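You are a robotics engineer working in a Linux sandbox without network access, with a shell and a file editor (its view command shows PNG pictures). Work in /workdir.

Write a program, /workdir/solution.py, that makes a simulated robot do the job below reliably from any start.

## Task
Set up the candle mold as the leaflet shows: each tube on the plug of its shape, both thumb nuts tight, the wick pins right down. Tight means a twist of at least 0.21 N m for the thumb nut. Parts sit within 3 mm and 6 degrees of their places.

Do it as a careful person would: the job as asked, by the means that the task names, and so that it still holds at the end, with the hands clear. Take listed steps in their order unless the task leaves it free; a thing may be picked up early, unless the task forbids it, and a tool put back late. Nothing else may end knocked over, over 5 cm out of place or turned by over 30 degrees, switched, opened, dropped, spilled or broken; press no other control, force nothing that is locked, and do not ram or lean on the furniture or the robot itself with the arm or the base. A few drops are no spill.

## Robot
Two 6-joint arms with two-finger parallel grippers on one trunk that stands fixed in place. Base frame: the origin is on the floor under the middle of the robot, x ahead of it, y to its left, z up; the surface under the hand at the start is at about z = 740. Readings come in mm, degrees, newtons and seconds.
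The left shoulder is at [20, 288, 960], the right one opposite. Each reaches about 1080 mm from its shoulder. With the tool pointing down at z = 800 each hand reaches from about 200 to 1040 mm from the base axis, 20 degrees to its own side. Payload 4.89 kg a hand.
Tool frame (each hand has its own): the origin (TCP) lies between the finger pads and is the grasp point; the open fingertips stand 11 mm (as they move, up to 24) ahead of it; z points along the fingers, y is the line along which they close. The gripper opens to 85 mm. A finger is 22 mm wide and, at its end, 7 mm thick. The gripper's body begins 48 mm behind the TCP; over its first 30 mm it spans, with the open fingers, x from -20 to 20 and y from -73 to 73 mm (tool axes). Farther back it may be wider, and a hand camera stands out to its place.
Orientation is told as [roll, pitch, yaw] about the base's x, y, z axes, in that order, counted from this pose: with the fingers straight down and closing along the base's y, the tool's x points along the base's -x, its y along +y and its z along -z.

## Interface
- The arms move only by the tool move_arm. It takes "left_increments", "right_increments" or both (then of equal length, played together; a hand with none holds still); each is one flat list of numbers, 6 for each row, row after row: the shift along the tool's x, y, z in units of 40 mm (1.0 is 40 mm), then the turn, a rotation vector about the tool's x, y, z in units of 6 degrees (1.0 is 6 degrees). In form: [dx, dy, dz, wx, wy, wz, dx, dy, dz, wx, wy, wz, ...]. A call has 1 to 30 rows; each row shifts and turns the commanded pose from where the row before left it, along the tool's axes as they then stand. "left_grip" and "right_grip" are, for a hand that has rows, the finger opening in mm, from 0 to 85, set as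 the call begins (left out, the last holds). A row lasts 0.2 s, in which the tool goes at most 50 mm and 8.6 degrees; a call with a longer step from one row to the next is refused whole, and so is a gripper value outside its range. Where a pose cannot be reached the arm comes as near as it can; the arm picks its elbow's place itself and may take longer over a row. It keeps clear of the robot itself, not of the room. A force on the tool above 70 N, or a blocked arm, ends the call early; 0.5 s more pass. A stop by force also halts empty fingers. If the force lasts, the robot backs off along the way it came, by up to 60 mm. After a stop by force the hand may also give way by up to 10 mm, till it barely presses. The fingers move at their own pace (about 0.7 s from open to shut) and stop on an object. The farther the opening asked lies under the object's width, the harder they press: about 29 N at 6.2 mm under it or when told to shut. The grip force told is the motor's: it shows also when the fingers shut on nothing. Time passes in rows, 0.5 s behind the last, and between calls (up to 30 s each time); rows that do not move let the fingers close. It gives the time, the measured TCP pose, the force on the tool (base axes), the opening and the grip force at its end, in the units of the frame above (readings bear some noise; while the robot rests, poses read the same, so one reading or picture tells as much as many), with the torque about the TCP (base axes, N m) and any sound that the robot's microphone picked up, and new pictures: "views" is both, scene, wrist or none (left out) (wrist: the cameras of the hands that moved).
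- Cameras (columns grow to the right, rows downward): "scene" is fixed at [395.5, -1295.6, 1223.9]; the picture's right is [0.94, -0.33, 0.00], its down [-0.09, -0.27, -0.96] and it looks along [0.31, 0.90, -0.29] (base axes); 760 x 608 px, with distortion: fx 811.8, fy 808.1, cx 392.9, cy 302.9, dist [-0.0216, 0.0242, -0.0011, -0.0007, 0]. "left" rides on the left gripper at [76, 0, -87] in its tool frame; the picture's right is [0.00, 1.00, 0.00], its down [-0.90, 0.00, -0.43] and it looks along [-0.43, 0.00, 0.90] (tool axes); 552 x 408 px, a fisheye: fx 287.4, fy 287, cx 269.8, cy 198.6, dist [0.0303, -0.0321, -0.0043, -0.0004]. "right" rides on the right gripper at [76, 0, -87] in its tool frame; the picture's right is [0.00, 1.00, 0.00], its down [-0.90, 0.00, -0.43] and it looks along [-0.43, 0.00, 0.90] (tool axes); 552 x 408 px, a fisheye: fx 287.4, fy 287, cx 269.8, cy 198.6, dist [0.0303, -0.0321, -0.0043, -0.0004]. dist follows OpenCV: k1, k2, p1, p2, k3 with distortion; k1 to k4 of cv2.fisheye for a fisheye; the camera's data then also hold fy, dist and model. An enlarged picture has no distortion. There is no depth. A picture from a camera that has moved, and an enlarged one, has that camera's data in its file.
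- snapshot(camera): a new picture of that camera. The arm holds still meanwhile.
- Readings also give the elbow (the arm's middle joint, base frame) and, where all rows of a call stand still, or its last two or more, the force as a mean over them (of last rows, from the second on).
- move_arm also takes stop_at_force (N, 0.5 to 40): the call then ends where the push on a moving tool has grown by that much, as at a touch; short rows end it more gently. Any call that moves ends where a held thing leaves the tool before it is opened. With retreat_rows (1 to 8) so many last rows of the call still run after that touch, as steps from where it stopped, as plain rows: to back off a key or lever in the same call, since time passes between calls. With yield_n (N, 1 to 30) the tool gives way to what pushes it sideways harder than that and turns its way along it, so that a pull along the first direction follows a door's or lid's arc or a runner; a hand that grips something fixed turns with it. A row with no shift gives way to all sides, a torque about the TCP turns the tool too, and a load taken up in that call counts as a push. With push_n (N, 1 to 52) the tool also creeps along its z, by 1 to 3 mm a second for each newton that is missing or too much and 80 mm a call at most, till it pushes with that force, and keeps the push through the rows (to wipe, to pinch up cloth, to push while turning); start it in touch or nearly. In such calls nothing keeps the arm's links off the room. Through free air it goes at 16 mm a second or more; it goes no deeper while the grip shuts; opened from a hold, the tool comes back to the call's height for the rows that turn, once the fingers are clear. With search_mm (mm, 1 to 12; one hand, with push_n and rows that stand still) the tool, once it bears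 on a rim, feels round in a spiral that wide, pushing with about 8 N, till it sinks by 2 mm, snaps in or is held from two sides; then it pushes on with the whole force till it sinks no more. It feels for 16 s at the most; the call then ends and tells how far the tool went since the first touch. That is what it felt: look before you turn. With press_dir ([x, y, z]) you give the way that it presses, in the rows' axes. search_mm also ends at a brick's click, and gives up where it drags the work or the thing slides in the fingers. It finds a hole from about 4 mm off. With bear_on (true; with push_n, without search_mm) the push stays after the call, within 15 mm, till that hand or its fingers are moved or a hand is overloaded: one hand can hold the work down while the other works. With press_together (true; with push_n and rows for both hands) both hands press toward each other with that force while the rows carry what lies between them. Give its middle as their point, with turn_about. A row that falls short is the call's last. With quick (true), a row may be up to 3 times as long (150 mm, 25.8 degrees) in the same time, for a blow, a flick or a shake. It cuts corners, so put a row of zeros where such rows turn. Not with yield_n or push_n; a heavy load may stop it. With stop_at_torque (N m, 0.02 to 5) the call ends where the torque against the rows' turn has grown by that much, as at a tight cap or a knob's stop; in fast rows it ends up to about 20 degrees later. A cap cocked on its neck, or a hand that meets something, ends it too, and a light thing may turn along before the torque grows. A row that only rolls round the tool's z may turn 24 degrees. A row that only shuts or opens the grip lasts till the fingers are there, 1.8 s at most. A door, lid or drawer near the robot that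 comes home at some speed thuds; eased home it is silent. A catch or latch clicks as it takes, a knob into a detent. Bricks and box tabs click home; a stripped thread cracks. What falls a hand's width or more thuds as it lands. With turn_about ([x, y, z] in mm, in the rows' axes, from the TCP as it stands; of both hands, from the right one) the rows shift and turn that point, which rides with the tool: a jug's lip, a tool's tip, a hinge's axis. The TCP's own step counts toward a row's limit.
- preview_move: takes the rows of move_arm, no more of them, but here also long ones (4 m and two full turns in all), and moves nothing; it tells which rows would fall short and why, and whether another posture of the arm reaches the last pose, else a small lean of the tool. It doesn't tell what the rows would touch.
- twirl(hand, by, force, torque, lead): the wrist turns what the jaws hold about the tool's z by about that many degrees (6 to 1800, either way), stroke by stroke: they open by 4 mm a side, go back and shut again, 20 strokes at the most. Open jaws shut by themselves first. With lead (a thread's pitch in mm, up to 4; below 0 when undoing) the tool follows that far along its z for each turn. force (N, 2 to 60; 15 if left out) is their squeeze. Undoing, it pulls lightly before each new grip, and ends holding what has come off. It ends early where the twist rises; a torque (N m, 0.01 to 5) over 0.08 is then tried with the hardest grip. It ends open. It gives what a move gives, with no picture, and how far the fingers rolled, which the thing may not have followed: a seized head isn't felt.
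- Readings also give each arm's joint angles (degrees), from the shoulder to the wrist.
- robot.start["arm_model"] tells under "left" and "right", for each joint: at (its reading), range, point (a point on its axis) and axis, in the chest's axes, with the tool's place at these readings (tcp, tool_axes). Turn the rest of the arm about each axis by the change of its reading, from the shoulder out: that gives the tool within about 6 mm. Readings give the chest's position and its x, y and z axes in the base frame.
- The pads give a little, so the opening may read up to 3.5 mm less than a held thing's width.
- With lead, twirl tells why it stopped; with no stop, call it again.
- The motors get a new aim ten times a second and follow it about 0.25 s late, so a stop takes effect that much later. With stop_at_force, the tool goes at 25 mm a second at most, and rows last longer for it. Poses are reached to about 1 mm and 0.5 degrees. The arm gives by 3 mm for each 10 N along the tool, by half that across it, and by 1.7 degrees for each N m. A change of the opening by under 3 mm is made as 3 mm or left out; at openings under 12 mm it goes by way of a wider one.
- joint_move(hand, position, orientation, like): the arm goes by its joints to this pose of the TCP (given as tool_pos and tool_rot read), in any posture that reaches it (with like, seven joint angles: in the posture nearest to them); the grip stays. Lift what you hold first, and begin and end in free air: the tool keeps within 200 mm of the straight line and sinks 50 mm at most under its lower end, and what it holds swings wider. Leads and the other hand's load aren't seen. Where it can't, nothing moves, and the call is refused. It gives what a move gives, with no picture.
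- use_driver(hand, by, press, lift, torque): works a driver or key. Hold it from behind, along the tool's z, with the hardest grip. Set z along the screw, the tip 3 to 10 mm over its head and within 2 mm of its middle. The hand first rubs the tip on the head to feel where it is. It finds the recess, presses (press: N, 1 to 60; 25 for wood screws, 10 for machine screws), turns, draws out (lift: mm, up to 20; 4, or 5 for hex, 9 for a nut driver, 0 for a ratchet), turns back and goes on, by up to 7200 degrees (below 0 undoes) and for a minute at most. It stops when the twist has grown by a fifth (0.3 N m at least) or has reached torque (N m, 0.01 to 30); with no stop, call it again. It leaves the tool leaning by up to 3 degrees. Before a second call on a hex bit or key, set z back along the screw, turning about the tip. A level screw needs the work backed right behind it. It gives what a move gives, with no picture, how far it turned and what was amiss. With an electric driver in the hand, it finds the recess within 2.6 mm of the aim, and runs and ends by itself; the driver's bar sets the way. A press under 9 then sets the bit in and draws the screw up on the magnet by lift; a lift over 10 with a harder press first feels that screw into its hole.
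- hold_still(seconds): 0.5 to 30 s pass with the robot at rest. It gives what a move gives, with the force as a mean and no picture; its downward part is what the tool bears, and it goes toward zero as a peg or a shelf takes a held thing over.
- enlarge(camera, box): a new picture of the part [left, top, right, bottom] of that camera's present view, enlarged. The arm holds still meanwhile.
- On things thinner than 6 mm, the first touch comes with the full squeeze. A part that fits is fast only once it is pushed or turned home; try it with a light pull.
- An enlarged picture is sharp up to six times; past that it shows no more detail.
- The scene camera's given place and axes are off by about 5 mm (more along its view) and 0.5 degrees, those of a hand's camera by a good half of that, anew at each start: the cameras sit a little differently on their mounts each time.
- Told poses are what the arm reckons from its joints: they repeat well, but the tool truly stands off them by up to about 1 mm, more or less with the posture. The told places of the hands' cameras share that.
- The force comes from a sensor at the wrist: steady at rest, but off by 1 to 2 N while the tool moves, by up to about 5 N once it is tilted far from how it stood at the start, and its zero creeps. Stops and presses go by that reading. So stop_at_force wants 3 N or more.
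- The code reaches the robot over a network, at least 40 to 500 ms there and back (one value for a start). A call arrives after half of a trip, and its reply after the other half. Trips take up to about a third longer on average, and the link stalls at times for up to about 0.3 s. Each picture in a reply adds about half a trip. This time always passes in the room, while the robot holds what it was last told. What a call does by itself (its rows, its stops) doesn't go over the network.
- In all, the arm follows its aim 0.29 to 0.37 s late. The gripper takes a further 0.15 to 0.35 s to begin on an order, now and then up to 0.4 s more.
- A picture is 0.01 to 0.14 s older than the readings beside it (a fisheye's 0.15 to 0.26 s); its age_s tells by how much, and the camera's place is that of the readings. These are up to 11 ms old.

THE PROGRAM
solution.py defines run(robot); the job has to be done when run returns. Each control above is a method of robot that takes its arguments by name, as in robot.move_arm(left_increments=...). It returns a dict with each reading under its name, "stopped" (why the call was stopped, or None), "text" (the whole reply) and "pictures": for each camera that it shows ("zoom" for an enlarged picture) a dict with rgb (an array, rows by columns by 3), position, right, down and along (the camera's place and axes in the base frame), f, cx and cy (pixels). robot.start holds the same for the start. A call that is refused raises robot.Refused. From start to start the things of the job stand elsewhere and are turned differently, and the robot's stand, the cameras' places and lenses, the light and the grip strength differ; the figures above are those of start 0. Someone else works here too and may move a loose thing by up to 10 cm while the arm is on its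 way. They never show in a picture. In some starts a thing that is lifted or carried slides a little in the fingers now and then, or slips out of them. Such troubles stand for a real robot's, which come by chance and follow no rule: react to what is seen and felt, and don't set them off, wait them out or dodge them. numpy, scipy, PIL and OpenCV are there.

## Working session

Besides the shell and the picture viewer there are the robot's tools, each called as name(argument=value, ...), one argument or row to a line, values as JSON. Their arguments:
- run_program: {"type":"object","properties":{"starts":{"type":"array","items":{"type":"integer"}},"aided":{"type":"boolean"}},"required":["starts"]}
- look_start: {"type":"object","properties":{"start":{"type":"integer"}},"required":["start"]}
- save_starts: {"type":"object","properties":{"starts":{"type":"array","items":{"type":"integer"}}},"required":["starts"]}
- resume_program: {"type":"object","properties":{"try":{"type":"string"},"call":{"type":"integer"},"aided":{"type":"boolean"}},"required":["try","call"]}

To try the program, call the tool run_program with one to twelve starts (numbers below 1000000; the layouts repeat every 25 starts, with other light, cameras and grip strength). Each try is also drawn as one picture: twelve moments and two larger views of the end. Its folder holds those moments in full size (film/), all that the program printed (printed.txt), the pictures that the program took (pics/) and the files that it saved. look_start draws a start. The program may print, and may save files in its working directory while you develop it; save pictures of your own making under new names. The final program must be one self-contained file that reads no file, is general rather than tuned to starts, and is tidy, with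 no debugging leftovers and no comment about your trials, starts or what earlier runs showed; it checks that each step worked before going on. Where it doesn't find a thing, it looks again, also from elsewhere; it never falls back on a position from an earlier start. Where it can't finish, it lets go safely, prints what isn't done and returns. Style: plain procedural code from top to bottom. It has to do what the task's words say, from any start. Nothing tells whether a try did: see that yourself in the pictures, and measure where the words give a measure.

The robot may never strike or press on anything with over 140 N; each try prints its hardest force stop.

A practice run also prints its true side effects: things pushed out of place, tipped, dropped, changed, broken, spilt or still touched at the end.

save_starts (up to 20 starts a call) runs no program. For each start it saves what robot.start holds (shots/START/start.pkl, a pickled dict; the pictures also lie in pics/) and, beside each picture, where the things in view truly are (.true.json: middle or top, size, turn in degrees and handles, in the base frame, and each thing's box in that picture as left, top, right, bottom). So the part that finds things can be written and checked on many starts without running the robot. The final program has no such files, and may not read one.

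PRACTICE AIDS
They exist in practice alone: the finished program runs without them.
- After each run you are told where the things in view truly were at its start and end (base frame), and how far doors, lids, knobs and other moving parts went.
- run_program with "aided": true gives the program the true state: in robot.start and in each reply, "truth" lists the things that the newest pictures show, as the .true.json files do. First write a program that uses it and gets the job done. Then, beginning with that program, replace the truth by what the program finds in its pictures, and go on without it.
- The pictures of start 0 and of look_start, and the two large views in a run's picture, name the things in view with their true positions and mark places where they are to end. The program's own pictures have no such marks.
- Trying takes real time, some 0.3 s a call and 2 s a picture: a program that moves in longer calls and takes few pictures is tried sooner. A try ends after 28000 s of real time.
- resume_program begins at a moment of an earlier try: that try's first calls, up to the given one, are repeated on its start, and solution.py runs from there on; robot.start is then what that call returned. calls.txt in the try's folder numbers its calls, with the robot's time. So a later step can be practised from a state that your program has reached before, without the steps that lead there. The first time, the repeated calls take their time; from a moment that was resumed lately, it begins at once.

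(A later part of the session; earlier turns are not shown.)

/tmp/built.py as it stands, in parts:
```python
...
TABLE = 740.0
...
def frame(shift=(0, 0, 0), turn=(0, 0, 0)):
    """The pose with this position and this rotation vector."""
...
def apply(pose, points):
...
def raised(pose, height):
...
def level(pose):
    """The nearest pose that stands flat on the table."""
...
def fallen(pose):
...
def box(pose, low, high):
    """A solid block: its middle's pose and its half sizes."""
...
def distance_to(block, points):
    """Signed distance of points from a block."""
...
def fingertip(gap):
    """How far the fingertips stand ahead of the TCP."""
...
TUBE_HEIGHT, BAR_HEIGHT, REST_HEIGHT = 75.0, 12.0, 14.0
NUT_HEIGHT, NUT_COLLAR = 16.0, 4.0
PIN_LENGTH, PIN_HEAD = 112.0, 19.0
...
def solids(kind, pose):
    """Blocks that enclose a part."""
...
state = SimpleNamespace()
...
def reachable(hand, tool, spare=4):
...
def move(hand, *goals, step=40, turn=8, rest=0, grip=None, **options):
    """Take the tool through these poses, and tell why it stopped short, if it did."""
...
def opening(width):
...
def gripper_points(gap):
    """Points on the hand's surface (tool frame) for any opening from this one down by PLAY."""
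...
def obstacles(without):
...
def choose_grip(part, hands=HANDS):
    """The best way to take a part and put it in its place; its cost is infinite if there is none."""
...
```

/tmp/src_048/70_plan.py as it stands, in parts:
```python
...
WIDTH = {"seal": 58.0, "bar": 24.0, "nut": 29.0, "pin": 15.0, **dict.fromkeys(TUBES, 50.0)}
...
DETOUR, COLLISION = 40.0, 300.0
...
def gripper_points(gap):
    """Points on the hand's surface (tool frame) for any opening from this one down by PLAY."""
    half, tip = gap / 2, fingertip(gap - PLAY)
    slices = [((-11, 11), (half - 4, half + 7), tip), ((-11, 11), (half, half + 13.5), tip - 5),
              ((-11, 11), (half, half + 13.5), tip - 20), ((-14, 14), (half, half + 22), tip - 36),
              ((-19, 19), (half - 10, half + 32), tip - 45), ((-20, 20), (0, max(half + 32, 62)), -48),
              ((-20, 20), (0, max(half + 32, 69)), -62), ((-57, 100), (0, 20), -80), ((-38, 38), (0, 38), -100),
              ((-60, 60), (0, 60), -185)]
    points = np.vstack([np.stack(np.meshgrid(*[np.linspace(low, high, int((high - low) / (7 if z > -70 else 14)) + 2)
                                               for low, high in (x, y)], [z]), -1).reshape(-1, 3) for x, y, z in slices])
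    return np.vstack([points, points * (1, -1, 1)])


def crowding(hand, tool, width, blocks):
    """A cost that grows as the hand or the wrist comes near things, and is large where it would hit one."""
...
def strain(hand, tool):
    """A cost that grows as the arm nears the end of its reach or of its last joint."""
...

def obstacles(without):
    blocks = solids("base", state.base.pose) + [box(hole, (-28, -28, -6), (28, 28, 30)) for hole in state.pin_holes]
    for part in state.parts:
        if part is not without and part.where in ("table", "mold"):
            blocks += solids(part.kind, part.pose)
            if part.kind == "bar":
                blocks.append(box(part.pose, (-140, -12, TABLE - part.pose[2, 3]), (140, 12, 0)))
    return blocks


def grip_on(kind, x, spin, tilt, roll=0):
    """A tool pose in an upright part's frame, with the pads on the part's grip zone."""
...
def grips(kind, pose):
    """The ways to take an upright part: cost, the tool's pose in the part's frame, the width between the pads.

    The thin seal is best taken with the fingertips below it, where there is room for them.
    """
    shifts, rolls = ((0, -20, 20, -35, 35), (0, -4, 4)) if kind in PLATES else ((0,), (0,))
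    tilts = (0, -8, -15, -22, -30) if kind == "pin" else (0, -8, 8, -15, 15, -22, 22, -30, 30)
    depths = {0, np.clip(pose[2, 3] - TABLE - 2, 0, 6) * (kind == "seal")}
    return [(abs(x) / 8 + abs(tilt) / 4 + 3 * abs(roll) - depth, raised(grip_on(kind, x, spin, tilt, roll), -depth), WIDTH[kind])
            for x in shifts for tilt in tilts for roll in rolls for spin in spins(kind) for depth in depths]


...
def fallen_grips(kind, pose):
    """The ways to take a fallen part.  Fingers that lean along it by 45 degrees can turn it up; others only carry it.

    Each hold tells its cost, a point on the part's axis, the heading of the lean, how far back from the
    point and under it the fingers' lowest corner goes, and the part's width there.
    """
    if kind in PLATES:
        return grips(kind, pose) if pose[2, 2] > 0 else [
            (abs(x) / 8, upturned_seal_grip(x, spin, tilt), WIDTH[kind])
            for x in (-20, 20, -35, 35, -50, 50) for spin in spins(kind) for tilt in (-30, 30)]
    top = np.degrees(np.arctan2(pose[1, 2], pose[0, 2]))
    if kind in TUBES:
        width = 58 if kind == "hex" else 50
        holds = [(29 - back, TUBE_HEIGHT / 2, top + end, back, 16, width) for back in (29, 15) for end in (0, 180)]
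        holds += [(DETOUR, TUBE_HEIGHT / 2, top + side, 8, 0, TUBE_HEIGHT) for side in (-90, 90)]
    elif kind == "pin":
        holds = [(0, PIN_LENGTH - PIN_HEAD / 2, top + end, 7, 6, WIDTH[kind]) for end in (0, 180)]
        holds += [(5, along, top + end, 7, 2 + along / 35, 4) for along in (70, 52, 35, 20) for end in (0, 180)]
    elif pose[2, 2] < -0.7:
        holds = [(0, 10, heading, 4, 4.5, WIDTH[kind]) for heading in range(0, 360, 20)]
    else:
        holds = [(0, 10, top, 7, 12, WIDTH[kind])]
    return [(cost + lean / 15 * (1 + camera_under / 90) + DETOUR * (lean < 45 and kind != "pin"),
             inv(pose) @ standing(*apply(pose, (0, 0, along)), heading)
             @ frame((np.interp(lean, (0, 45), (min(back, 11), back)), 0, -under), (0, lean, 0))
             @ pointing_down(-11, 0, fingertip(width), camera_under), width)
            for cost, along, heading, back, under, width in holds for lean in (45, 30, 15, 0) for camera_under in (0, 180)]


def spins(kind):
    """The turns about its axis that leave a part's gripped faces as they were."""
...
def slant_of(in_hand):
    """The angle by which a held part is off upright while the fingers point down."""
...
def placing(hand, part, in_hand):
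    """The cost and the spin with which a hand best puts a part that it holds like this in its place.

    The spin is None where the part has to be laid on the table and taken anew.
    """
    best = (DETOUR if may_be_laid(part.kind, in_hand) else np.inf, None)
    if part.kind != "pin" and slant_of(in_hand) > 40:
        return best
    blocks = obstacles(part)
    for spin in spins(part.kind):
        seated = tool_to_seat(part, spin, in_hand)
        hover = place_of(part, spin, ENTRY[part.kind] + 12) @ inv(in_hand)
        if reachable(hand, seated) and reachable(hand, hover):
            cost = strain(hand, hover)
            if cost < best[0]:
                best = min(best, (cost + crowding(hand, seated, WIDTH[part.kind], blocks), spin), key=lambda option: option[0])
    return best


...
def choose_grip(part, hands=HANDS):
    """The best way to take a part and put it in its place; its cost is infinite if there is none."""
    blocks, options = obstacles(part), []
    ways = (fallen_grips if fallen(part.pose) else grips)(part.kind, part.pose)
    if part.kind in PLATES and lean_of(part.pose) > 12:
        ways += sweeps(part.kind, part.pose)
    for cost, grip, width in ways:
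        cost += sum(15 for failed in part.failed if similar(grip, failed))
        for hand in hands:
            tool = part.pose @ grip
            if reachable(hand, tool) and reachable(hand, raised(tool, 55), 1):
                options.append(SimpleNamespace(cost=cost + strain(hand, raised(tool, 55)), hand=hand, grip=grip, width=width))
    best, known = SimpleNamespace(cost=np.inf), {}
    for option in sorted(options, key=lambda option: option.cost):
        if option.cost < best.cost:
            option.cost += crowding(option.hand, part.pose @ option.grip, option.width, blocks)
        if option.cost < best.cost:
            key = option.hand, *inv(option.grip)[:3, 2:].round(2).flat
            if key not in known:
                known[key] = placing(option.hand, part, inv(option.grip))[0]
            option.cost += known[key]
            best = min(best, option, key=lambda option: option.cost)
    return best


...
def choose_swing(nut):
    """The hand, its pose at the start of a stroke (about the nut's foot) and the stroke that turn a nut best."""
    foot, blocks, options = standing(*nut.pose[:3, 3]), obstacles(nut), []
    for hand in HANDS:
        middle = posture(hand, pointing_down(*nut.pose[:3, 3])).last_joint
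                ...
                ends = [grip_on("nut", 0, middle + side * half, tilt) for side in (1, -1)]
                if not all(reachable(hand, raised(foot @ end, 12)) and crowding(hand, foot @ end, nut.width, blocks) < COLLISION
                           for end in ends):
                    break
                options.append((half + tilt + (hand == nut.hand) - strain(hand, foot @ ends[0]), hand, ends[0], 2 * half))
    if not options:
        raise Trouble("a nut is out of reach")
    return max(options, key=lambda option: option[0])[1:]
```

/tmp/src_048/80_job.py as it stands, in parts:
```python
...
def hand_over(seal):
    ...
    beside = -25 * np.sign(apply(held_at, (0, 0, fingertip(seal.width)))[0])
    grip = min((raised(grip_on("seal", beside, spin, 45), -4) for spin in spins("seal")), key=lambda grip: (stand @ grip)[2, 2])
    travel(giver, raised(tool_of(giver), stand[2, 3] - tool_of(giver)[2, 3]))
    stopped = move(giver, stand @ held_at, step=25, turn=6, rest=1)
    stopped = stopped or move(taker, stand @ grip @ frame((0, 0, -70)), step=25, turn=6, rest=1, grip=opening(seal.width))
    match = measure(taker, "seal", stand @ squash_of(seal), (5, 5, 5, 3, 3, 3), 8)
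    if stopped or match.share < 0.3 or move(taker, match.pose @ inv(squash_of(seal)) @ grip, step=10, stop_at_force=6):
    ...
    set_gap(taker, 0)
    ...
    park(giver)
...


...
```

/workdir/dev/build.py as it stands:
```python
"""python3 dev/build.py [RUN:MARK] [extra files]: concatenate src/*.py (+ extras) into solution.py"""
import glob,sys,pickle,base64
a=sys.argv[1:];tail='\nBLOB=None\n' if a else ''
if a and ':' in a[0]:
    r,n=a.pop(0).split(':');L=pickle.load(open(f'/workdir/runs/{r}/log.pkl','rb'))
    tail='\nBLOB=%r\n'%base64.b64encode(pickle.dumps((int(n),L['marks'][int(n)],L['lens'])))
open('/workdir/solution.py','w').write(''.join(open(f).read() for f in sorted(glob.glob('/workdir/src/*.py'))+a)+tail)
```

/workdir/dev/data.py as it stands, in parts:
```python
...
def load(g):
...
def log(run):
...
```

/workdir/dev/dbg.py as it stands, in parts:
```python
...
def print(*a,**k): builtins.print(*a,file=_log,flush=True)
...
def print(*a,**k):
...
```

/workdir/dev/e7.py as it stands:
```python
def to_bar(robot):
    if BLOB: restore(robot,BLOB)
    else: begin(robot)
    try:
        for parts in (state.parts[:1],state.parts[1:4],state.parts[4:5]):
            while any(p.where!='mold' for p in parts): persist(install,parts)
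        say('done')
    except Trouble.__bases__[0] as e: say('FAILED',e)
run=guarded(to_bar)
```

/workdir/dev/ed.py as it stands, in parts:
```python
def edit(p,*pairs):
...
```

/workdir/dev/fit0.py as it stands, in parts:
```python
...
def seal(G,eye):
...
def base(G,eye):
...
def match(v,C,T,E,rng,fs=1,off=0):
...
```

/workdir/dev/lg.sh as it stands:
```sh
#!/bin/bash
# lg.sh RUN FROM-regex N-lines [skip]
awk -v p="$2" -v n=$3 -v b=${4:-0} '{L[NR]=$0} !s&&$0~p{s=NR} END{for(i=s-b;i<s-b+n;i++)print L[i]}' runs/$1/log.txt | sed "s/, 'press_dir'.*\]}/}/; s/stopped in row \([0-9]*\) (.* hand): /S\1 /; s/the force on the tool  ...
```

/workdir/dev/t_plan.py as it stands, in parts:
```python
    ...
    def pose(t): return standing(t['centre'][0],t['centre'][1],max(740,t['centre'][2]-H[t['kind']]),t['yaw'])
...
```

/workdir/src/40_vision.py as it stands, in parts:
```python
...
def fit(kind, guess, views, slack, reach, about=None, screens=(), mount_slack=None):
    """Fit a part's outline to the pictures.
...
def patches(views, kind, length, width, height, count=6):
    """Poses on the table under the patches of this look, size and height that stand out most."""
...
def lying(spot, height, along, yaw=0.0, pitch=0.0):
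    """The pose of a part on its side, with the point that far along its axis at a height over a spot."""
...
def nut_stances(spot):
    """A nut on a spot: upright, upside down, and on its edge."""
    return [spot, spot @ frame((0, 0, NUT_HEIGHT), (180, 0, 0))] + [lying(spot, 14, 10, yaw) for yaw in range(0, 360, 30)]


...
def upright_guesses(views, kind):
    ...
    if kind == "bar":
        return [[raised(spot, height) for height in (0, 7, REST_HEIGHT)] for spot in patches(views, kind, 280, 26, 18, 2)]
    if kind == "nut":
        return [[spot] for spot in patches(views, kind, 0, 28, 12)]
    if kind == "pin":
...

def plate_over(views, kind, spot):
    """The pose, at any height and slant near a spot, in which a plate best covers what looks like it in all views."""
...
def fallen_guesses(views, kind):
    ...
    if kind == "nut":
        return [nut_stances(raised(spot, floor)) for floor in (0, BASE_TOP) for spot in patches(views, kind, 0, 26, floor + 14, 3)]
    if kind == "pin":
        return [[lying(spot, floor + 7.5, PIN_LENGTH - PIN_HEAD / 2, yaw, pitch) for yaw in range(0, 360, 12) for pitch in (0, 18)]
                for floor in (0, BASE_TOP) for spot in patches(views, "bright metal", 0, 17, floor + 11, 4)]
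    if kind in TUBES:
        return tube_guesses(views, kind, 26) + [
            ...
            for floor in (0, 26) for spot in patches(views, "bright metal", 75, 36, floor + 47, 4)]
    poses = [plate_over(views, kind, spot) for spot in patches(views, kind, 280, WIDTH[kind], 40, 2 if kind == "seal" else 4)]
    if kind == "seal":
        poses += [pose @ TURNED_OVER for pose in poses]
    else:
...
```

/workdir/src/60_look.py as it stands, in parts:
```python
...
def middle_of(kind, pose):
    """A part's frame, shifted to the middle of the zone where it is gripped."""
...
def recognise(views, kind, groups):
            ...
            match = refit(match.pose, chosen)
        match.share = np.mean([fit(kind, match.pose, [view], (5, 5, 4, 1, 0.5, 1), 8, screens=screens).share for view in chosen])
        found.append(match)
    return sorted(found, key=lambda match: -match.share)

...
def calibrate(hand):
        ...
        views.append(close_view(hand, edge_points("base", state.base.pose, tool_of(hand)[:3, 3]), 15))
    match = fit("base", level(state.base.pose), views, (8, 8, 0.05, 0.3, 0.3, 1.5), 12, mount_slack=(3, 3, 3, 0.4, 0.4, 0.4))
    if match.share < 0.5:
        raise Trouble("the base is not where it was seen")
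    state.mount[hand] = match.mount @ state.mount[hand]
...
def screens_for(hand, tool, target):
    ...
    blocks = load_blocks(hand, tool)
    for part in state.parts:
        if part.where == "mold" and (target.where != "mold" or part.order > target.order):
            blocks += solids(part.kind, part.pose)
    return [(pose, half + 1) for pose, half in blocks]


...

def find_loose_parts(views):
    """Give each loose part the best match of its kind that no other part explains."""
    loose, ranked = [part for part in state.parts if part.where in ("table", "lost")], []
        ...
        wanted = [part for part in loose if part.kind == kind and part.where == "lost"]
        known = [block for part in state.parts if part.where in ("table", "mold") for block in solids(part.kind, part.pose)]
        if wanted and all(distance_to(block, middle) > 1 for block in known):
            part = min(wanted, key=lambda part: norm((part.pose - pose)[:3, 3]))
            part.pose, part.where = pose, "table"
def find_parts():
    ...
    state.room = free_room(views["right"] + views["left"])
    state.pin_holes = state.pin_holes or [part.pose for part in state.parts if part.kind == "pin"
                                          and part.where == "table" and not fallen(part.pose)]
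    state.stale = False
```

View /workdir/runs/051_start101/film.png

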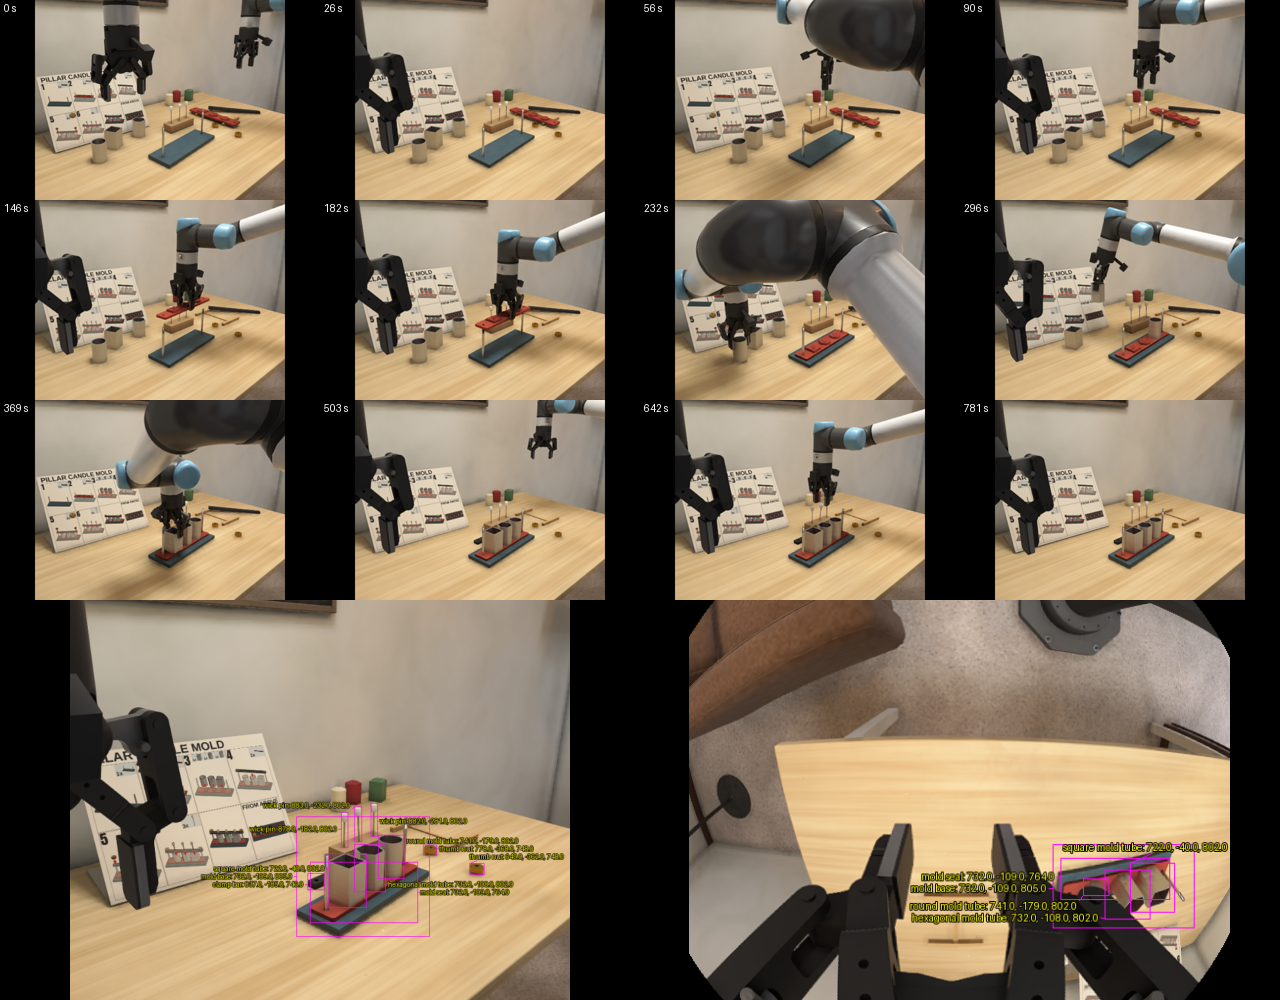

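```bash
cd /workdir && cat > dev/t_g.py <<'E'
import sys;sys.path.insert(0,'dev')
from data import *
load(globals())
L=log(sys.argv[1]);vars(state).update(pickle.loads(L['marks'][int(sys.argv[2])]))
def pr(T): return np.r_[T[:3,3], Rotation.from_matrix(T[:3,:3]).as_euler('xyz',degrees=True)].round(1)
print([pr(h) for h in state.pin_holes])
for p in state.parts: print(p.kind,p.where,pr(p.pose))
p=[p for p in state.parts if p.kind==sys.argv[3] and p.where=='table'][0];p.failed=[]
import time;t=time.time()
g=choose_grip(p);print(g.cost,g.hand,g.width,pr(p.pose@g.grip),pr(g.grip),time.time()-t)
pts=apply(p.pose@g.grip,gripper_points(opening(g.width)))
for b in obstacles(p): print(b[0][:3,3].round(),b[1],distance_to(b,pts).min().round(1))
E
python3 dev/t_g.py 051_start101 201 bar
```

```text
[array([ 883.1, -278. ,  745.8,   -0.4,   -0.1,    0. ]), array([ 880.9, -177.4,  745.8,   -0.1,    0. ,   -0. ]), array([ 881.1, -286.7,  746.1,   -0.1,   -0.2,    0. ])]
seal mold [ 731.5 -108.8  756.     0.     0.    97.4]
round mold [ 740.6 -178.2  764.     0.     0.   -37.6]
hex mold [ 731.5 -108.8  764.     0.     0.    97.4]
square mold [722.5 -39.4 764.    0.    0.    7.4]
bar table [ 836.8 -184.3  739.9    0.7    0.1   92.9]
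nut table [ 777.6 -369.2  739.    -0.    -0.     0. ]
nut table [ 648.6 -361.7  739.3   -0.     0.1   -0. ]
pin table [ 885.8 -279.1  745.9   -1.2   -1.5    0. ]
pin table [ 880.3 -178.7  745.7   -1.     0.6   -0. ]
pin table [ 880.  -231.   746.1    0.6   -0.2   -0. ]
23.200732778227003 right 24.0 [ 839.  -222.   767.4  179.3    7.9  -87.2] [-37.8   0.   27.4 180.    8.  180. ] 0.6715507507324219
[ 732. -109.  748.] [150.  50.   8.] 9.7
[715.  15. 806.] [ 4.   4.  65.5] 213.1
[ 748. -233.  806.] [ 4.   4.  65.5] 19.2
[ 883. -278.  758.] [28. 28. 18.] 12.1
[ 881. -177.  758.] [28. 28. 18.] 1.3
[ 881. -287.  758.] [28. 28. 18.] 18.3
[ 732. -109.  760.] [140.  29.   4.] 25.5
[ 732. -109.  764.] [92. 22.  8.] 32.5
[ 741. -178.  802.] [25.  25.  37.5] 20.5
[ 732. -109.  802.] [28.  25.  37.5] 74.5
[722. -39. 802.] [25.  25.  37.5] 135.5
[ 778. -369.  747.] [14. 14.  8.] 88.1
[ 649. -362.  747.] [14. 14.  8.] 161.2
[ 884. -278.  802.] [ 2.  2. 56.] 4.6
[ 883. -277.  848.] [7.5 7.5 9.5] 3.1
[ 881. -178.  802.] [ 2.  2. 56.] 21.8
[ 881. -177.  848.] [7.5 7.5 9.5] 16.2
[ 880. -232.  802.] [ 2.  2. 56.] -0.6
[ 880. -232.  849.] [7.5 7.5 9.5] 8.0
```

```bash
cd /workdir && python3 - <<'E'
import sys;sys.path.insert(0,'dev')
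from ed import *
edit('src/60_look.py',
('''        known = [block for part in state.parts if part.where in ("table", "mold") for block in solids(part.kind, part.pose)]
        if wanted and all(distance_to(block, middle) > 1 for block in known):
''','''        if wanted and not any(takes_up(part, middle) for part in state.parts if part.where in ("table", "mold")):
'''),
('''def find_loose_parts(views):
''','''def takes_up(part, point):
    """Whether a part leaves no room for another one's middle at a point."""
    return (min(distance_to(block, point) for block in solids(part.kind, part.pose)) < 1
            or part.kind == "pin" and norm(middle_of("pin", part.pose)[:3, 3] - point) < 18)


def find_loose_parts(views):
'''),
('''    state.pin_holes = state.pin_holes or [part.pose for part in state.parts if part.kind == "pin"
                                          and part.where == "table" and not fallen(part.pose)]
''','''    for part in state.parts:
        in_block = part.kind == "pin" and part.where == "table" and not fallen(part.pose) and part.pose[2, 3] < TABLE + 12
        if in_block and all(norm((hole - part.pose)[:3, 3]) > 20 for hole in state.pin_holes):
            state.pin_holes.append(part.pose)
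'''))
edit('src/70_plan.py',
('''def obstacles(without):
''','''def obstacles(without):
    """Blocks that the hand has to keep off; as it comes from above, they include the room under overhangs."""
'''),
('''                blocks.append(box(part.pose, (-140, -12, TABLE - part.pose[2, 3]), (140, 12, 0)))
''','''                blocks.append(box(part.pose, (-140, -12, TABLE - part.pose[2, 3]), (140, 12, 0)))
            if part.kind == "pin" and not fallen(part.pose):
                blocks.append(box(part.pose, (-7.5, -7.5, 0), (7.5, 7.5, PIN_LENGTH - PIN_HEAD)))
'''),
('''((0, -20, 20, -35, 35), (0, -4, 4)) if''','''((0, -20, 20, -35, 35, -60, 60, -80, 80, -100, 100), (0, -4, 4)) if'''),
('''    if part.kind != "pin" and slant_of(in_hand) > 40:
        return best
''','''    off_centre = abs(apply(inv(in_hand), (0, 0, fingertip(WIDTH[part.kind])))[0])
    if part.kind != "pin" and (slant_of(in_hand) > 40 or off_centre > 50):
        return best
'''))
E
cat >> dev/t_g.py <<'E'
E
sed -i 's/^import time;t=time.time()/if len(sys.argv)>4: state.pin_holes+=[p.pose for p in state.parts if p.kind=="pin"]\nimport time;t=time.time()/' dev/t_g.py
python3 dev/t_g.py 051_start101 201 bar 1 | tail -26 | cut -c1-150; python3 dev/t_rank.py 051_start101 34 "range(2,8)" pin 2>&1 | cut -c1-100
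```

```text
48.728496719953235 right 24.0 [ 834.  -124.3  766.2  179.3   -0.1  -87.1] [ 60.    0.   26.4 180.    0.  180. ] 1.9493119716644287
[ 732. -109.  748.] [150.  50.   8.] 17.2
[715.  15. 806.] [ 4.   4.  65.5] 122.1
[ 748. -233.  806.] [ 4.   4.  65.5] 68.8
[ 883. -278.  758.] [28. 28. 18.] 75.5
[ 881. -177.  758.] [28. 28. 18.] 12.2
[ 881. -287.  758.] [28. 28. 18.] 78.7
[ 885. -279.  758.] [28. 28. 18.] 76.6
[ 880. -178.  758.] [28. 28. 18.] 13.1
[ 880. -231.  758.] [28. 28. 18.] 61.8
[ 732. -109.  760.] [140.  29.   4.] 30.9
[ 732. -109.  764.] [92. 22.  8.] 31.0
[ 741. -178.  802.] [25.  25.  37.5] 15.3
[ 732. -109.  802.] [28.  25.  37.5] 6.4
[722. -39. 802.] [25.  25.  37.5] 48.9
[ 778. -369.  747.] [14. 14.  8.] 161.7
[ 649. -362.  747.] [14. 14.  8.] 219.5
[ 884. -278.  802.] [ 2.  2. 56.] 56.2
[ 883. -277.  848.] [7.5 7.5 9.5] 49.1
[ 885. -278.  792.] [ 7.5  7.5 46.5] 49.9
[ 881. -178.  802.] [ 2.  2. 56.] 17.4
[ 881. -177.  848.] [7.5 7.5 9.5] 12.3
[ 881. -178.  792.] [ 7.5  7.5 46.5] 17.4
[ 880. -232.  802.] [ 2.  2. 56.] 19.0
[ 880. -232.  849.] [7.5 7.5 9.5] 12.2
[ 880. -231.  793.] [ 7.5  7.5 46.5] 14.1
pin 0.65 [ 885. -280.  850.] lean 1.0 [np.float64(0.76), np.float64(0.65), np.float64(0.54)] [(np.fl
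pin 0.65 [ 885. -280.  850.] lean 1.0 [np.float64(0.76), np.float64(0.65), np.float64(0.54)] [(np.fl
pin 0.65 [ 885. -281.  850.] lean 1.0 [np.float64(0.76), np.float64(0.65), np.float64(0.53)] [(np.fl
pin 0.65 [ 885. -281.  850.] lean 1.0 [np.float64(0.76), np.float64(0.65), np.float64(0.53)] [(np.fl
pin 0.65 [ 885. -280.  850.] lean 1.0 [np.float64(0.76), np.float64(0.65), np.float64(0.53)] [(np.fl
pin 0.59 [ 884. -179.  849.] lean 0.0 [np.float64(0.5), np.float64(0.62), np.float64(0.66)] [(np.flo
pin 0.59 [ 884. -179.  849.] lean 0.0 [np.float64(0.5), np.float64(0.62), np.float64(0.66)] [(np.flo
pin 0.59 [ 884. -179.  850.] lean 0.0 [np.float64(0.5), np.float64(0.62), np.float64(0.66)] [(np.flo
pin 0.53 [ 881. -232.  850.] lean 1.0 [np.float64(0.66), np.float64(0.35), np.float64(0.57)] [(np.fl
pin 0.4 [ 883. -290.  850.] lean 0.0 [np.float64(0.26), np.float64(0.22), np.float64(0.72)] [(np.flo
pin 0.25 [ 867. -182.  850.] lean 0.0 [np.float64(0.08), np.float64(0.59), np.float64(0.1)] [(np.flo
pin 0.2 [ 977. -215.  849.] lean 0.0 [np.float64(0.2)] [(np.float64(1.0), np.float64(0.2))]
```

```bash
cd /workdir && python3 dev/build.py 051_start101:161 dev/dbg.py dev/e7.py
```

```text
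(no output)
```

resume_program(
  try="051_start101",
  call=161,
)

```text
start 101: the program ran to its end; ended at 578 s after 51 calls; force stops 0; side effects: none; picture: runs/052_start101/film.png
truly, at the start (base frame, mm): mold base middle [732.0, -109.0, 805.0], turned 97.0 degrees; mold seal middle [845.0, -440.0, 762.0], turned 0.0 degrees; round mold tube middle [864.0, 181.0, 777.0], turned 73.0 degrees; hexagonal mold tube middle [937.0, -41.0, 777.0], turned -82.0 degrees; square mold tube middle [919.0, 92.0, 777.0], turned 29.0 degrees; clamp bar middle [833.0, -611.0, 754.0], turned -138.0 degrees; wick pin middle [881.0, -179.0, 802.0], turned -89.0 degrees; wick pin middle [880.0, -230.0, 802.0], turned -89.0 degrees; wick pin middle [883.0, -279.0, 802.0], turned -89.0 degrees; thumb nut middle [649.0, -362.0, 748.0], turned -99.0 degrees; thumb nut middle [778.0, -368.0, 748.0], turned -79.0 degrees; parts rest middle [845.0, -472.0, 747.0], turned 0.0 degrees; pin block middle [882.0, -230.0, 758.0], turned -89.0 degrees
truly, at the end (base frame, mm): mold base middle [732.0, -109.0, 805.0], turned 97.0 degrees; mold seal middle [732.0, -109.0, 764.0], turned 98.0 degrees; round mold tube middle [741.0, -179.0, 802.0], turned 35.0 degrees; hexagonal mold tube middle [732.0, -108.0, 802.0], turned -23.0 degrees; square mold tube middle [722.0, -40.0, 802.0], turned 8.0 degrees; clamp bar middle [732.0, -109.0, 845.0], turned -83.0 degrees; wick pin middle [881.0, -179.0, 802.0], turned -88.0 degrees; wick pin middle [881.0, -229.0, 802.0], turned -88.0 degrees; wick pin middle [884.0, -279.0, 802.0], turned -88.0 degrees; thumb nut middle [649.0, -362.0, 748.0], turned -99.0 degrees; thumb nut middle [778.0, -368.0, 748.0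], turned -79.0 degrees; pin block middle [883.0, -230.0, 758.0], turned -88.0 degrees; mold leaflet middle [1092.0, 71.0, 873.0], turned -94.0 degrees; parts rest middle [845.0, -472.0, 747.0], turned 0.0 degrees
lay bar | done
```

```bash
cd /workdir && dev/lg.sh 052_start101 'mark 161' 22; for s in 92 93 94 95 96 97 98 99 100 102 103; do echo -n "$s: "; python3 - $s <<'E'
import re,sys
L=open(f'/workdir/runs/051_start{sys.argv[1]}/log.txt').read().split('\n')
idle=0;pk=0;out=[]
for l in L:
    m=re.match(r'  idle (\S+)',l)
    if m: idle=float(m[1])
    m=re.match(r'  swing .*?\[(.*?)\]',l)
    if m: t=float(m[1].split(',')[2])-idle;pk=max(pk,t)
    if 'TIGHTENED' in l: out.append(round(pk,2));pk=0
print(out)
E
done
```

```text
== mark 161 bar t=414 real=0
 found bar:table nut:table nut:table pin:table pin:table pin:table
bar grip 48.6 right 24.0 [833.76 -124.73 767.16 179.48 0.57 -87.06]
 fit#143 bar pics[6] share 0.86 [836.64 -184.3 740.17 0.51 0.09 92.93] d [0.09 -0.05 -0.01 -0.01 0.66 -0.02]
 t492 right {'right_grip': 0.0} [834.3, -124.4, 766.5] F [0.2, 0.2, 0.5] M [0.01, 0.01, 0.01] gap 23.9 37.8 
 fit#144 bar pics[7] share 0.95 [834.7 -183.35 899.59 0.53 0.09 92.93] d [0.25 0.55 -0.23 0.13 0.19 -0.38]
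 in hand [59.75 0.55 26.61 -179.87 -0.19 -179.62] gap 23.9 37.8
 spot [562.1 55.67 766.81 -179.87 0.19 -89.62] [562. -4. 740. 0. 0. 90.]
 t523 right {'saf': 4} [562.5, 56.2, 766.6] F [0.1, 0.3, 0.4] M [0.14, -0.02, -0.02] gap 23.9 37.8 S4 
 t525 right {'right_grip': 36.0} [562.4, 56.1, 766.7] F [-0.5, 0.7, 0.7] M [-0.1, -0.07, 0.01] gap 35.9 0.1 
bar grip 3.3 left 24.0 [562.63 -3.47 766.37 179.73 0.18 90.22]
 fit#146 bar pics[8] share 0.93 [562.34 -5.79 740.03 -0.18 -0.01 90.38] d [-2.23 0.42 0.03 0.09 -0.2 0.16]
 t550 left {'left_grip': 0.0} [562.5, -5.6, 766.7] F [-0.8, 0.1, 1.1] M [-0.02, -0.14, 0.05] gap 23.9 37.5 
 fit#148 bar pics[9] share 0.93 [561.03 -5.12 899.57 1.18 -0.03 90.38] d [0.18 0.92 -0.56 1.08 -0.23 0.08]
 in hand [0.18 -0.92 26.94 -178.92 0.23 -0.08] gap 23.9 38.0
 fit#150 base pics[10] share 0.95 [730.94 -110.53 739.97 0.02 -0.09 -82.51] d [2.05 -0.35 -0.03 0.02 -0.09 0.16]
 fit#153 bar pics[11] share 0.75 [731.29 -110.7 879.29 -0.12 -0.08 97.54] d [-0.39 0.01 0.23 -0. -0.15 0.05]
 in hand [-0.21 -0.92 26.7 -178.92 0.38 -0.14] gap 23.9 37.3
 hover [0.3 0.2 139.42 -0.1 -0.17 -179.94]
 t574 left {'saf': 5} [731.7, -110.3, 865.9] F [0.3, 0.2, 2.0] M [-0.04, 0.06, 0.04] gap 23.9 37.8 S5 
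 touch [0.38 0.47 99.22 -0.1 -0.17 -179.94]
 t575 left {'left_grip': 36.0} [731.7, -110.3, 865.9] F [0.0, 0.2, 1.8] M [-0.02, -0.02, 0.03] gap 35.9 0.0 
92: [0.34, 0.26, 0.34]
93: [0.34, 0.44, 0.56]
94: [0.33, 0.49, 0.33]
95: [0.33, 0.31, 0.35]
96: [0.32, 0.27, 0.29]
97: [0.36, 0.27, 0.34]
98: [0.32, 0.37, 0.25]
99: [0.35, 0.35, 0.33]
100: [0.35, 0.27, 0.26]
102: [0.31, 0.34, 0.29]
103: [0.3, 0.37, 0.3]
```

```bash
cd /workdir && python3 dev/build.py && awk 'length>120{print FILENAME":"FNR": "length}' src/*.py; python3 -m pyflakes solution.py 2>&1 | head; python3 - <<'E'
import re,ast
s=open('/workdir/solution.py').read()
t=ast.parse(s)
names=[n.name for n in t.body if isinstance(n,(ast.FunctionDef,ast.ClassDef))]
for n in t.body:
    if isinstance(n,ast.Assign):
        for x in ast.walk(n.targets[0]):
            if isinstance(x,ast.Name): names.append(x.id)
print([n for n in names if len(re.findall(r'\b'+n+r'\b',s))<2], len(s.split('\n')))
E
dev/lg.sh 051_start93 'TIGHTENED' 45 0 | grep -v "^ t" | cut -c1-120
```

```text
src/40_vision.py:245: 122
src/40_vision.py:261: 122
src/40_vision.py:294: 131
src/40_vision.py:296: 131
src/40_vision.py:302: 126
src/60_look.py:63: 129
src/60_look.py:96: 125
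src/60_look.py:292: 122
src/70_plan.py:30: 121
src/70_plan.py:87: 129
src/70_plan.py:134: 123
src/70_plan.py:186: 127
src/70_plan.py:205: 126
src/70_plan.py:260: 128
src/70_plan.py:263: 122
src/80_job.py:102: 128
src/80_job.py:105: 122
python3.13: No module named pyflakes
['run'] 1749
 TIGHTENED -125.0
 fit#931 nut pics[86] share 0.72 [806.99 -68.28 851.34 -0.01 0.06 15.22] d [0.15 0.07 -0.25 -0. 0. -0. ]
 left 0.39
 idle 0.03 now 0.17
 swing 13 -> 13 False [0.04, -0.05, 0.17] [-1.8, -2.4, -0.4]
 swing 37 -> 37 False [0.07, -0.18, 0.47] [-0.2, 0.7, -0.1]
 TIGHTENED 125.0
 fit#932 nut pics[87] share 0.69 [565.72 -134.12 851.76 0.04 -0.04 15.22] d [0.24 0.13 -0.52 0. 0. 0. ]
 left 0.82
 idle 0.02 now 0.06
 swing 13 -> 12 False [0.06, -0.11, 0.58] [-0.8, -0.3, 0.1]
 TIGHTENED -125.0
== mark 422 pin t=964 real=1551
pin grip 2.5 right 15.0 [907.36 -266.31 865.94 -179.57 0.01 -180. ]
 fit#934 pin pics[88] share 0.79 [906.8 -269.22 746.06 -1.51 0.38 -0.01] d [-0.59 -2. 0.3 -1.07 0.39 -0. ]
 fit#936 whole pin pics[89] share 0.86 [906.44 -269.19 899.72 -1.88 0.95 -0.42] d [-1.33 -0.45 -0.13 -0.38 0.85 -0. ]
 in hand [1.33 -0.45 120.33 179.62 -0.85 -180. ] gap 14.7 45.0
 fit#938 bar pics[90] share 0.89 [685.32 -101.33 839.1 -0.01 0. 14.98] d [-0.21 0.22 0.1 -0.01 0. -0.24]
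 fit#940 whole pin pics[91] share 0.97 [635.88 -187.49 883.91 -0.09 0.12 14.91] d [0.31 0.28 -0.05 0.09 0.07 0. ]
 in hand [1.02 -0.17 120.39 179.71 -0.92 180. ] gap 14.7 45.1
 fit#942 whole pin pics[91] share 0.97 [635.74 -187.52 884.28 -0.09 0.06 14.91] d [-0.14 0. -0. -0. -0.05 0. ]
 gauged [1.15 -0.17 120.01 179.71 -0.86 180. ]
 hover [-69.98 -0.24 118.69 0.21 -0.24 -0.07]
 fit#944 pin pics[92] share 0.58 [617.42 -119.83 758.43 0.18 -0.13 14.98] d [-0.38 -0.3 0.33 0.19 -0.13 -0. ]
== mark 445 pin t=1014 real=1615
pin grip 2.5 right 15.0 [901.47 -218.65 865.36 -179.68 1.53 -179.99]
 fit#947 pin pics[93] share 0.78 [904.76 -219.65 745.37 -0.08 -1.39 0.01] d [0.09 -0.33 0.16 0.24 0.14 0. ]
 fit#948 whole pin pics[94] share 0.74 [905.23 -218.88 899.97 -0.16 -1.04 -0.3 ] d [0.11 0.25 0.53 -0.06 0.36 0. ]
 in hand [-0.11 0.25 119.67 179.94 -0.36 180. ] gap 14.7 44.6
 fit#972 bar pics[95] share 0.89 [685.19 -101.24 839.05 -0. 0. 15.03] d [-0.11 0.13 0.05 -0. 0. 0.04]
 fit#974 whole pin pics[96] share 0.86 [703.91 -168.94 883.36 -0.27 0.02 15.1 ] d [0.36 -0.06 -0.08 -0.01 -0.04 -0. ]
 in hand [-0.46 0.19 119.74 179.93 -0.32 180. ] gap 14.7 44.7
 fit#976 whole pin pics[96] share 0.86 [703.88 -168.95 883.45 -0.27 0.01 15.1 ] d [-0.03 0. -0. 0. -0.01 -0. ]
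 gauged [-0.43 0.19 119.65 179.93 -0.31 180. ]
```

```bash
cd /workdir && python3 - <<'E'
import sys;sys.path.insert(0,'dev')
from ed import *
edit('src/40_vision.py',
('''    return [spot, spot @ frame((0, 0, NUT_HEIGHT), (180, 0, 0))] + [lying(spot, 14, 10, yaw) for yaw in range(0, 360, 30)]
''','''    on_edge = [lying(spot, 14, 10, yaw) for yaw in range(0, 360, 30)]
    return [spot, spot @ frame((0, 0, NUT_HEIGHT), (180, 0, 0)), *on_edge]
'''),
('''        return [[raised(spot, height) for height in (0, 7, REST_HEIGHT)] for spot in patches(views, kind, 280, 26, 18, 2)]
''','''        return [[raised(spot, height) for height in (0, 7, REST_HEIGHT)]
                for spot in patches(views, kind, 280, 26, 18, 2)]
'''),
('''        return [nut_stances(raised(spot, floor)) for floor in (0, BASE_TOP) for spot in patches(views, kind, 0, 26, floor + 14, 3)]
''','''        return [nut_stances(raised(spot, floor))
                for floor in (0, BASE_TOP) for spot in patches(views, kind, 0, 26, floor + 14, 3)]
'''),
('''        return [[lying(spot, floor + 7.5, PIN_LENGTH - PIN_HEAD / 2, yaw, pitch) for yaw in range(0, 360, 12) for pitch in (0, 18)]
''','''        return [[lying(spot, floor + 7.5, PIN_LENGTH - PIN_HEAD / 2, yaw, pitch)
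                 for yaw in range(0, 360, 12) for pitch in (0, 18)]
'''),
('''    poses = [plate_over(views, kind, spot) for spot in patches(views, kind, 280, WIDTH[kind], 40, 2 if kind == "seal" else 4)]
''','''    poses = [plate_over(views, kind, spot)
             for spot in patches(views, kind, 280, WIDTH[kind], 40, 2 if kind == "seal" else 4)]
'''))
edit('src/60_look.py',
('''        match.share = np.mean([fit(kind, match.pose, [view], (5, 5, 4, 1, 0.5, 1), 8, screens=screens).share for view in chosen])
''','''        match.share = np.mean([fit(kind, match.pose, [view], (5, 5, 4, 1, 0.5, 1), 8, screens=screens).share
                               for view in chosen])
'''),
('''    match = fit("base", level(state.base.pose), views, (8, 8, 0.05, 0.3, 0.3, 1.5), 12, mount_slack=(3, 3, 3, 0.4, 0.4, 0.4))
''','''    match = fit("base", level(state.base.pose), views, (8, 8, 0.05, 0.3, 0.3, 1.5), 12,
                mount_slack=(3, 3, 3, 0.4, 0.4, 0.4))
'''),
('''        in_block = part.kind == "pin" and part.where == "table" and not fallen(part.pose) and part.pose[2, 3] < TABLE + 12
        if in_block and all(norm((hole - part.pose)[:3, 3]) > 20 for hole in state.pin_holes):
            state.pin_holes.append(part.pose)
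''','''        if part.kind == "pin" and part.where == "table" and not fallen(part.pose) and part.pose[2, 3] < TABLE + 12:
            if all(norm((hole - part.pose)[:3, 3]) > 20 for hole in state.pin_holes):
                state.pin_holes.append(part.pose)
'''))
edit('src/70_plan.py',
('''    points = np.vstack([np.stack(np.meshgrid(*[np.linspace(low, high, int((high - low) / (7 if z > -70 else 14)) + 2)
                                               for low, high in (x, y)], [z]), -1).reshape(-1, 3) for x, y, z in slices])
    return np.vstack([points, points * (1, -1, 1)])
''','''    points = []
    for *spans, z in slices:
        xs, ys = (np.linspace(low, high, int((high - low) / (7 if z > -70 else 14)) + 2) for low, high in spans)
        points += [(x, side * y, z) for x in xs for y in ys for side in (1, -1)]
    return np.array(points)
'''),
('''    return [(abs(x) / 8 + abs(tilt) / 4 + 3 * abs(roll) - depth, raised(grip_on(kind, x, spin, tilt, roll), -depth), WIDTH[kind])
''','''    return [(abs(x) / 8 + abs(tilt) / 4 + 3 * abs(roll) - depth,
             raised(grip_on(kind, x, spin, tilt, roll), -depth), WIDTH[kind])
'''),
('''            for cost, along, heading, back, under, width in holds for lean in (45, 30, 15, 0) for camera_under in (0, 180)]
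''','''            for cost, along, heading, back, under, width in holds
            for lean in (45, 30, 15, 0) for camera_under in (0, 180)]
'''),
('''                best = min(best, (cost + crowding(hand, seated, WIDTH[part.kind], blocks), spin), key=lambda option: option[0])
''','''                cost += crowding(hand, seated, WIDTH[part.kind], blocks)
                best = min(best, (cost, spin), key=lambda option: option[0])
'''),
('''                options.append(SimpleNamespace(cost=cost + strain(hand, raised(tool, 55)), hand=hand, grip=grip, width=width))
''','''                options.append(SimpleNamespace(cost=cost + strain(hand, raised(tool, 55)),
                                               hand=hand, grip=grip, width=width))
'''),
('''                if not all(reachable(hand, raised(foot @ end, 12)) and crowding(hand, foot @ end, nut.width, blocks) < COLLISION
                           for end in ends):
                    break
                options.append((half + tilt + (hand == nut.hand) - strain(hand, foot @ ends[0]), hand, ends[0], 2 * half))
''','''                if not all(reachable(hand, raised(foot @ end, 12))
                           and crowding(hand, foot @ end, nut.width, blocks) < COLLISION for end in ends):
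                    break
                merit = half + tilt + (hand == nut.hand) - strain(hand, foot @ ends[0])
                options.append((merit, hand, ends[0], 2 * half))
'''))
edit('src/80_job.py',
('''    grip = min((raised(grip_on("seal", beside, spin, 45), -4) for spin in spins("seal")), key=lambda grip: (stand @ grip)[2, 2])
''','''    grip = min((raised(grip_on("seal", beside, spin, 45), -4) for spin in spins("seal")),
               key=lambda grip: (stand @ grip)[2, 2])
'''),
('''    stopped = stopped or move(taker, stand @ grip @ frame((0, 0, -70)), step=25, turn=6, rest=1, grip=opening(seal.width))
''','''    if not stopped:
        stopped = move(taker, stand @ grip @ frame((0, 0, -70)), step=25, turn=6, rest=1, grip=opening(seal.width))
'''))
E
awk 'length>120{print FILENAME":"FNR": "length}' src/*.py; python3 dev/t_g.py 051_start101 201 bar 1 | sed -n 12p;  python3 dev/build.py dev/dbg.py dev/inject.py dev/e1.py
```

```text
48.728496719953235 right 24.0 [ 834.  -124.3  766.2  179.3   -0.1  -87.1] [ 60.    0.   26.4 180.    0.  180. ] 1.9180479049682617
```

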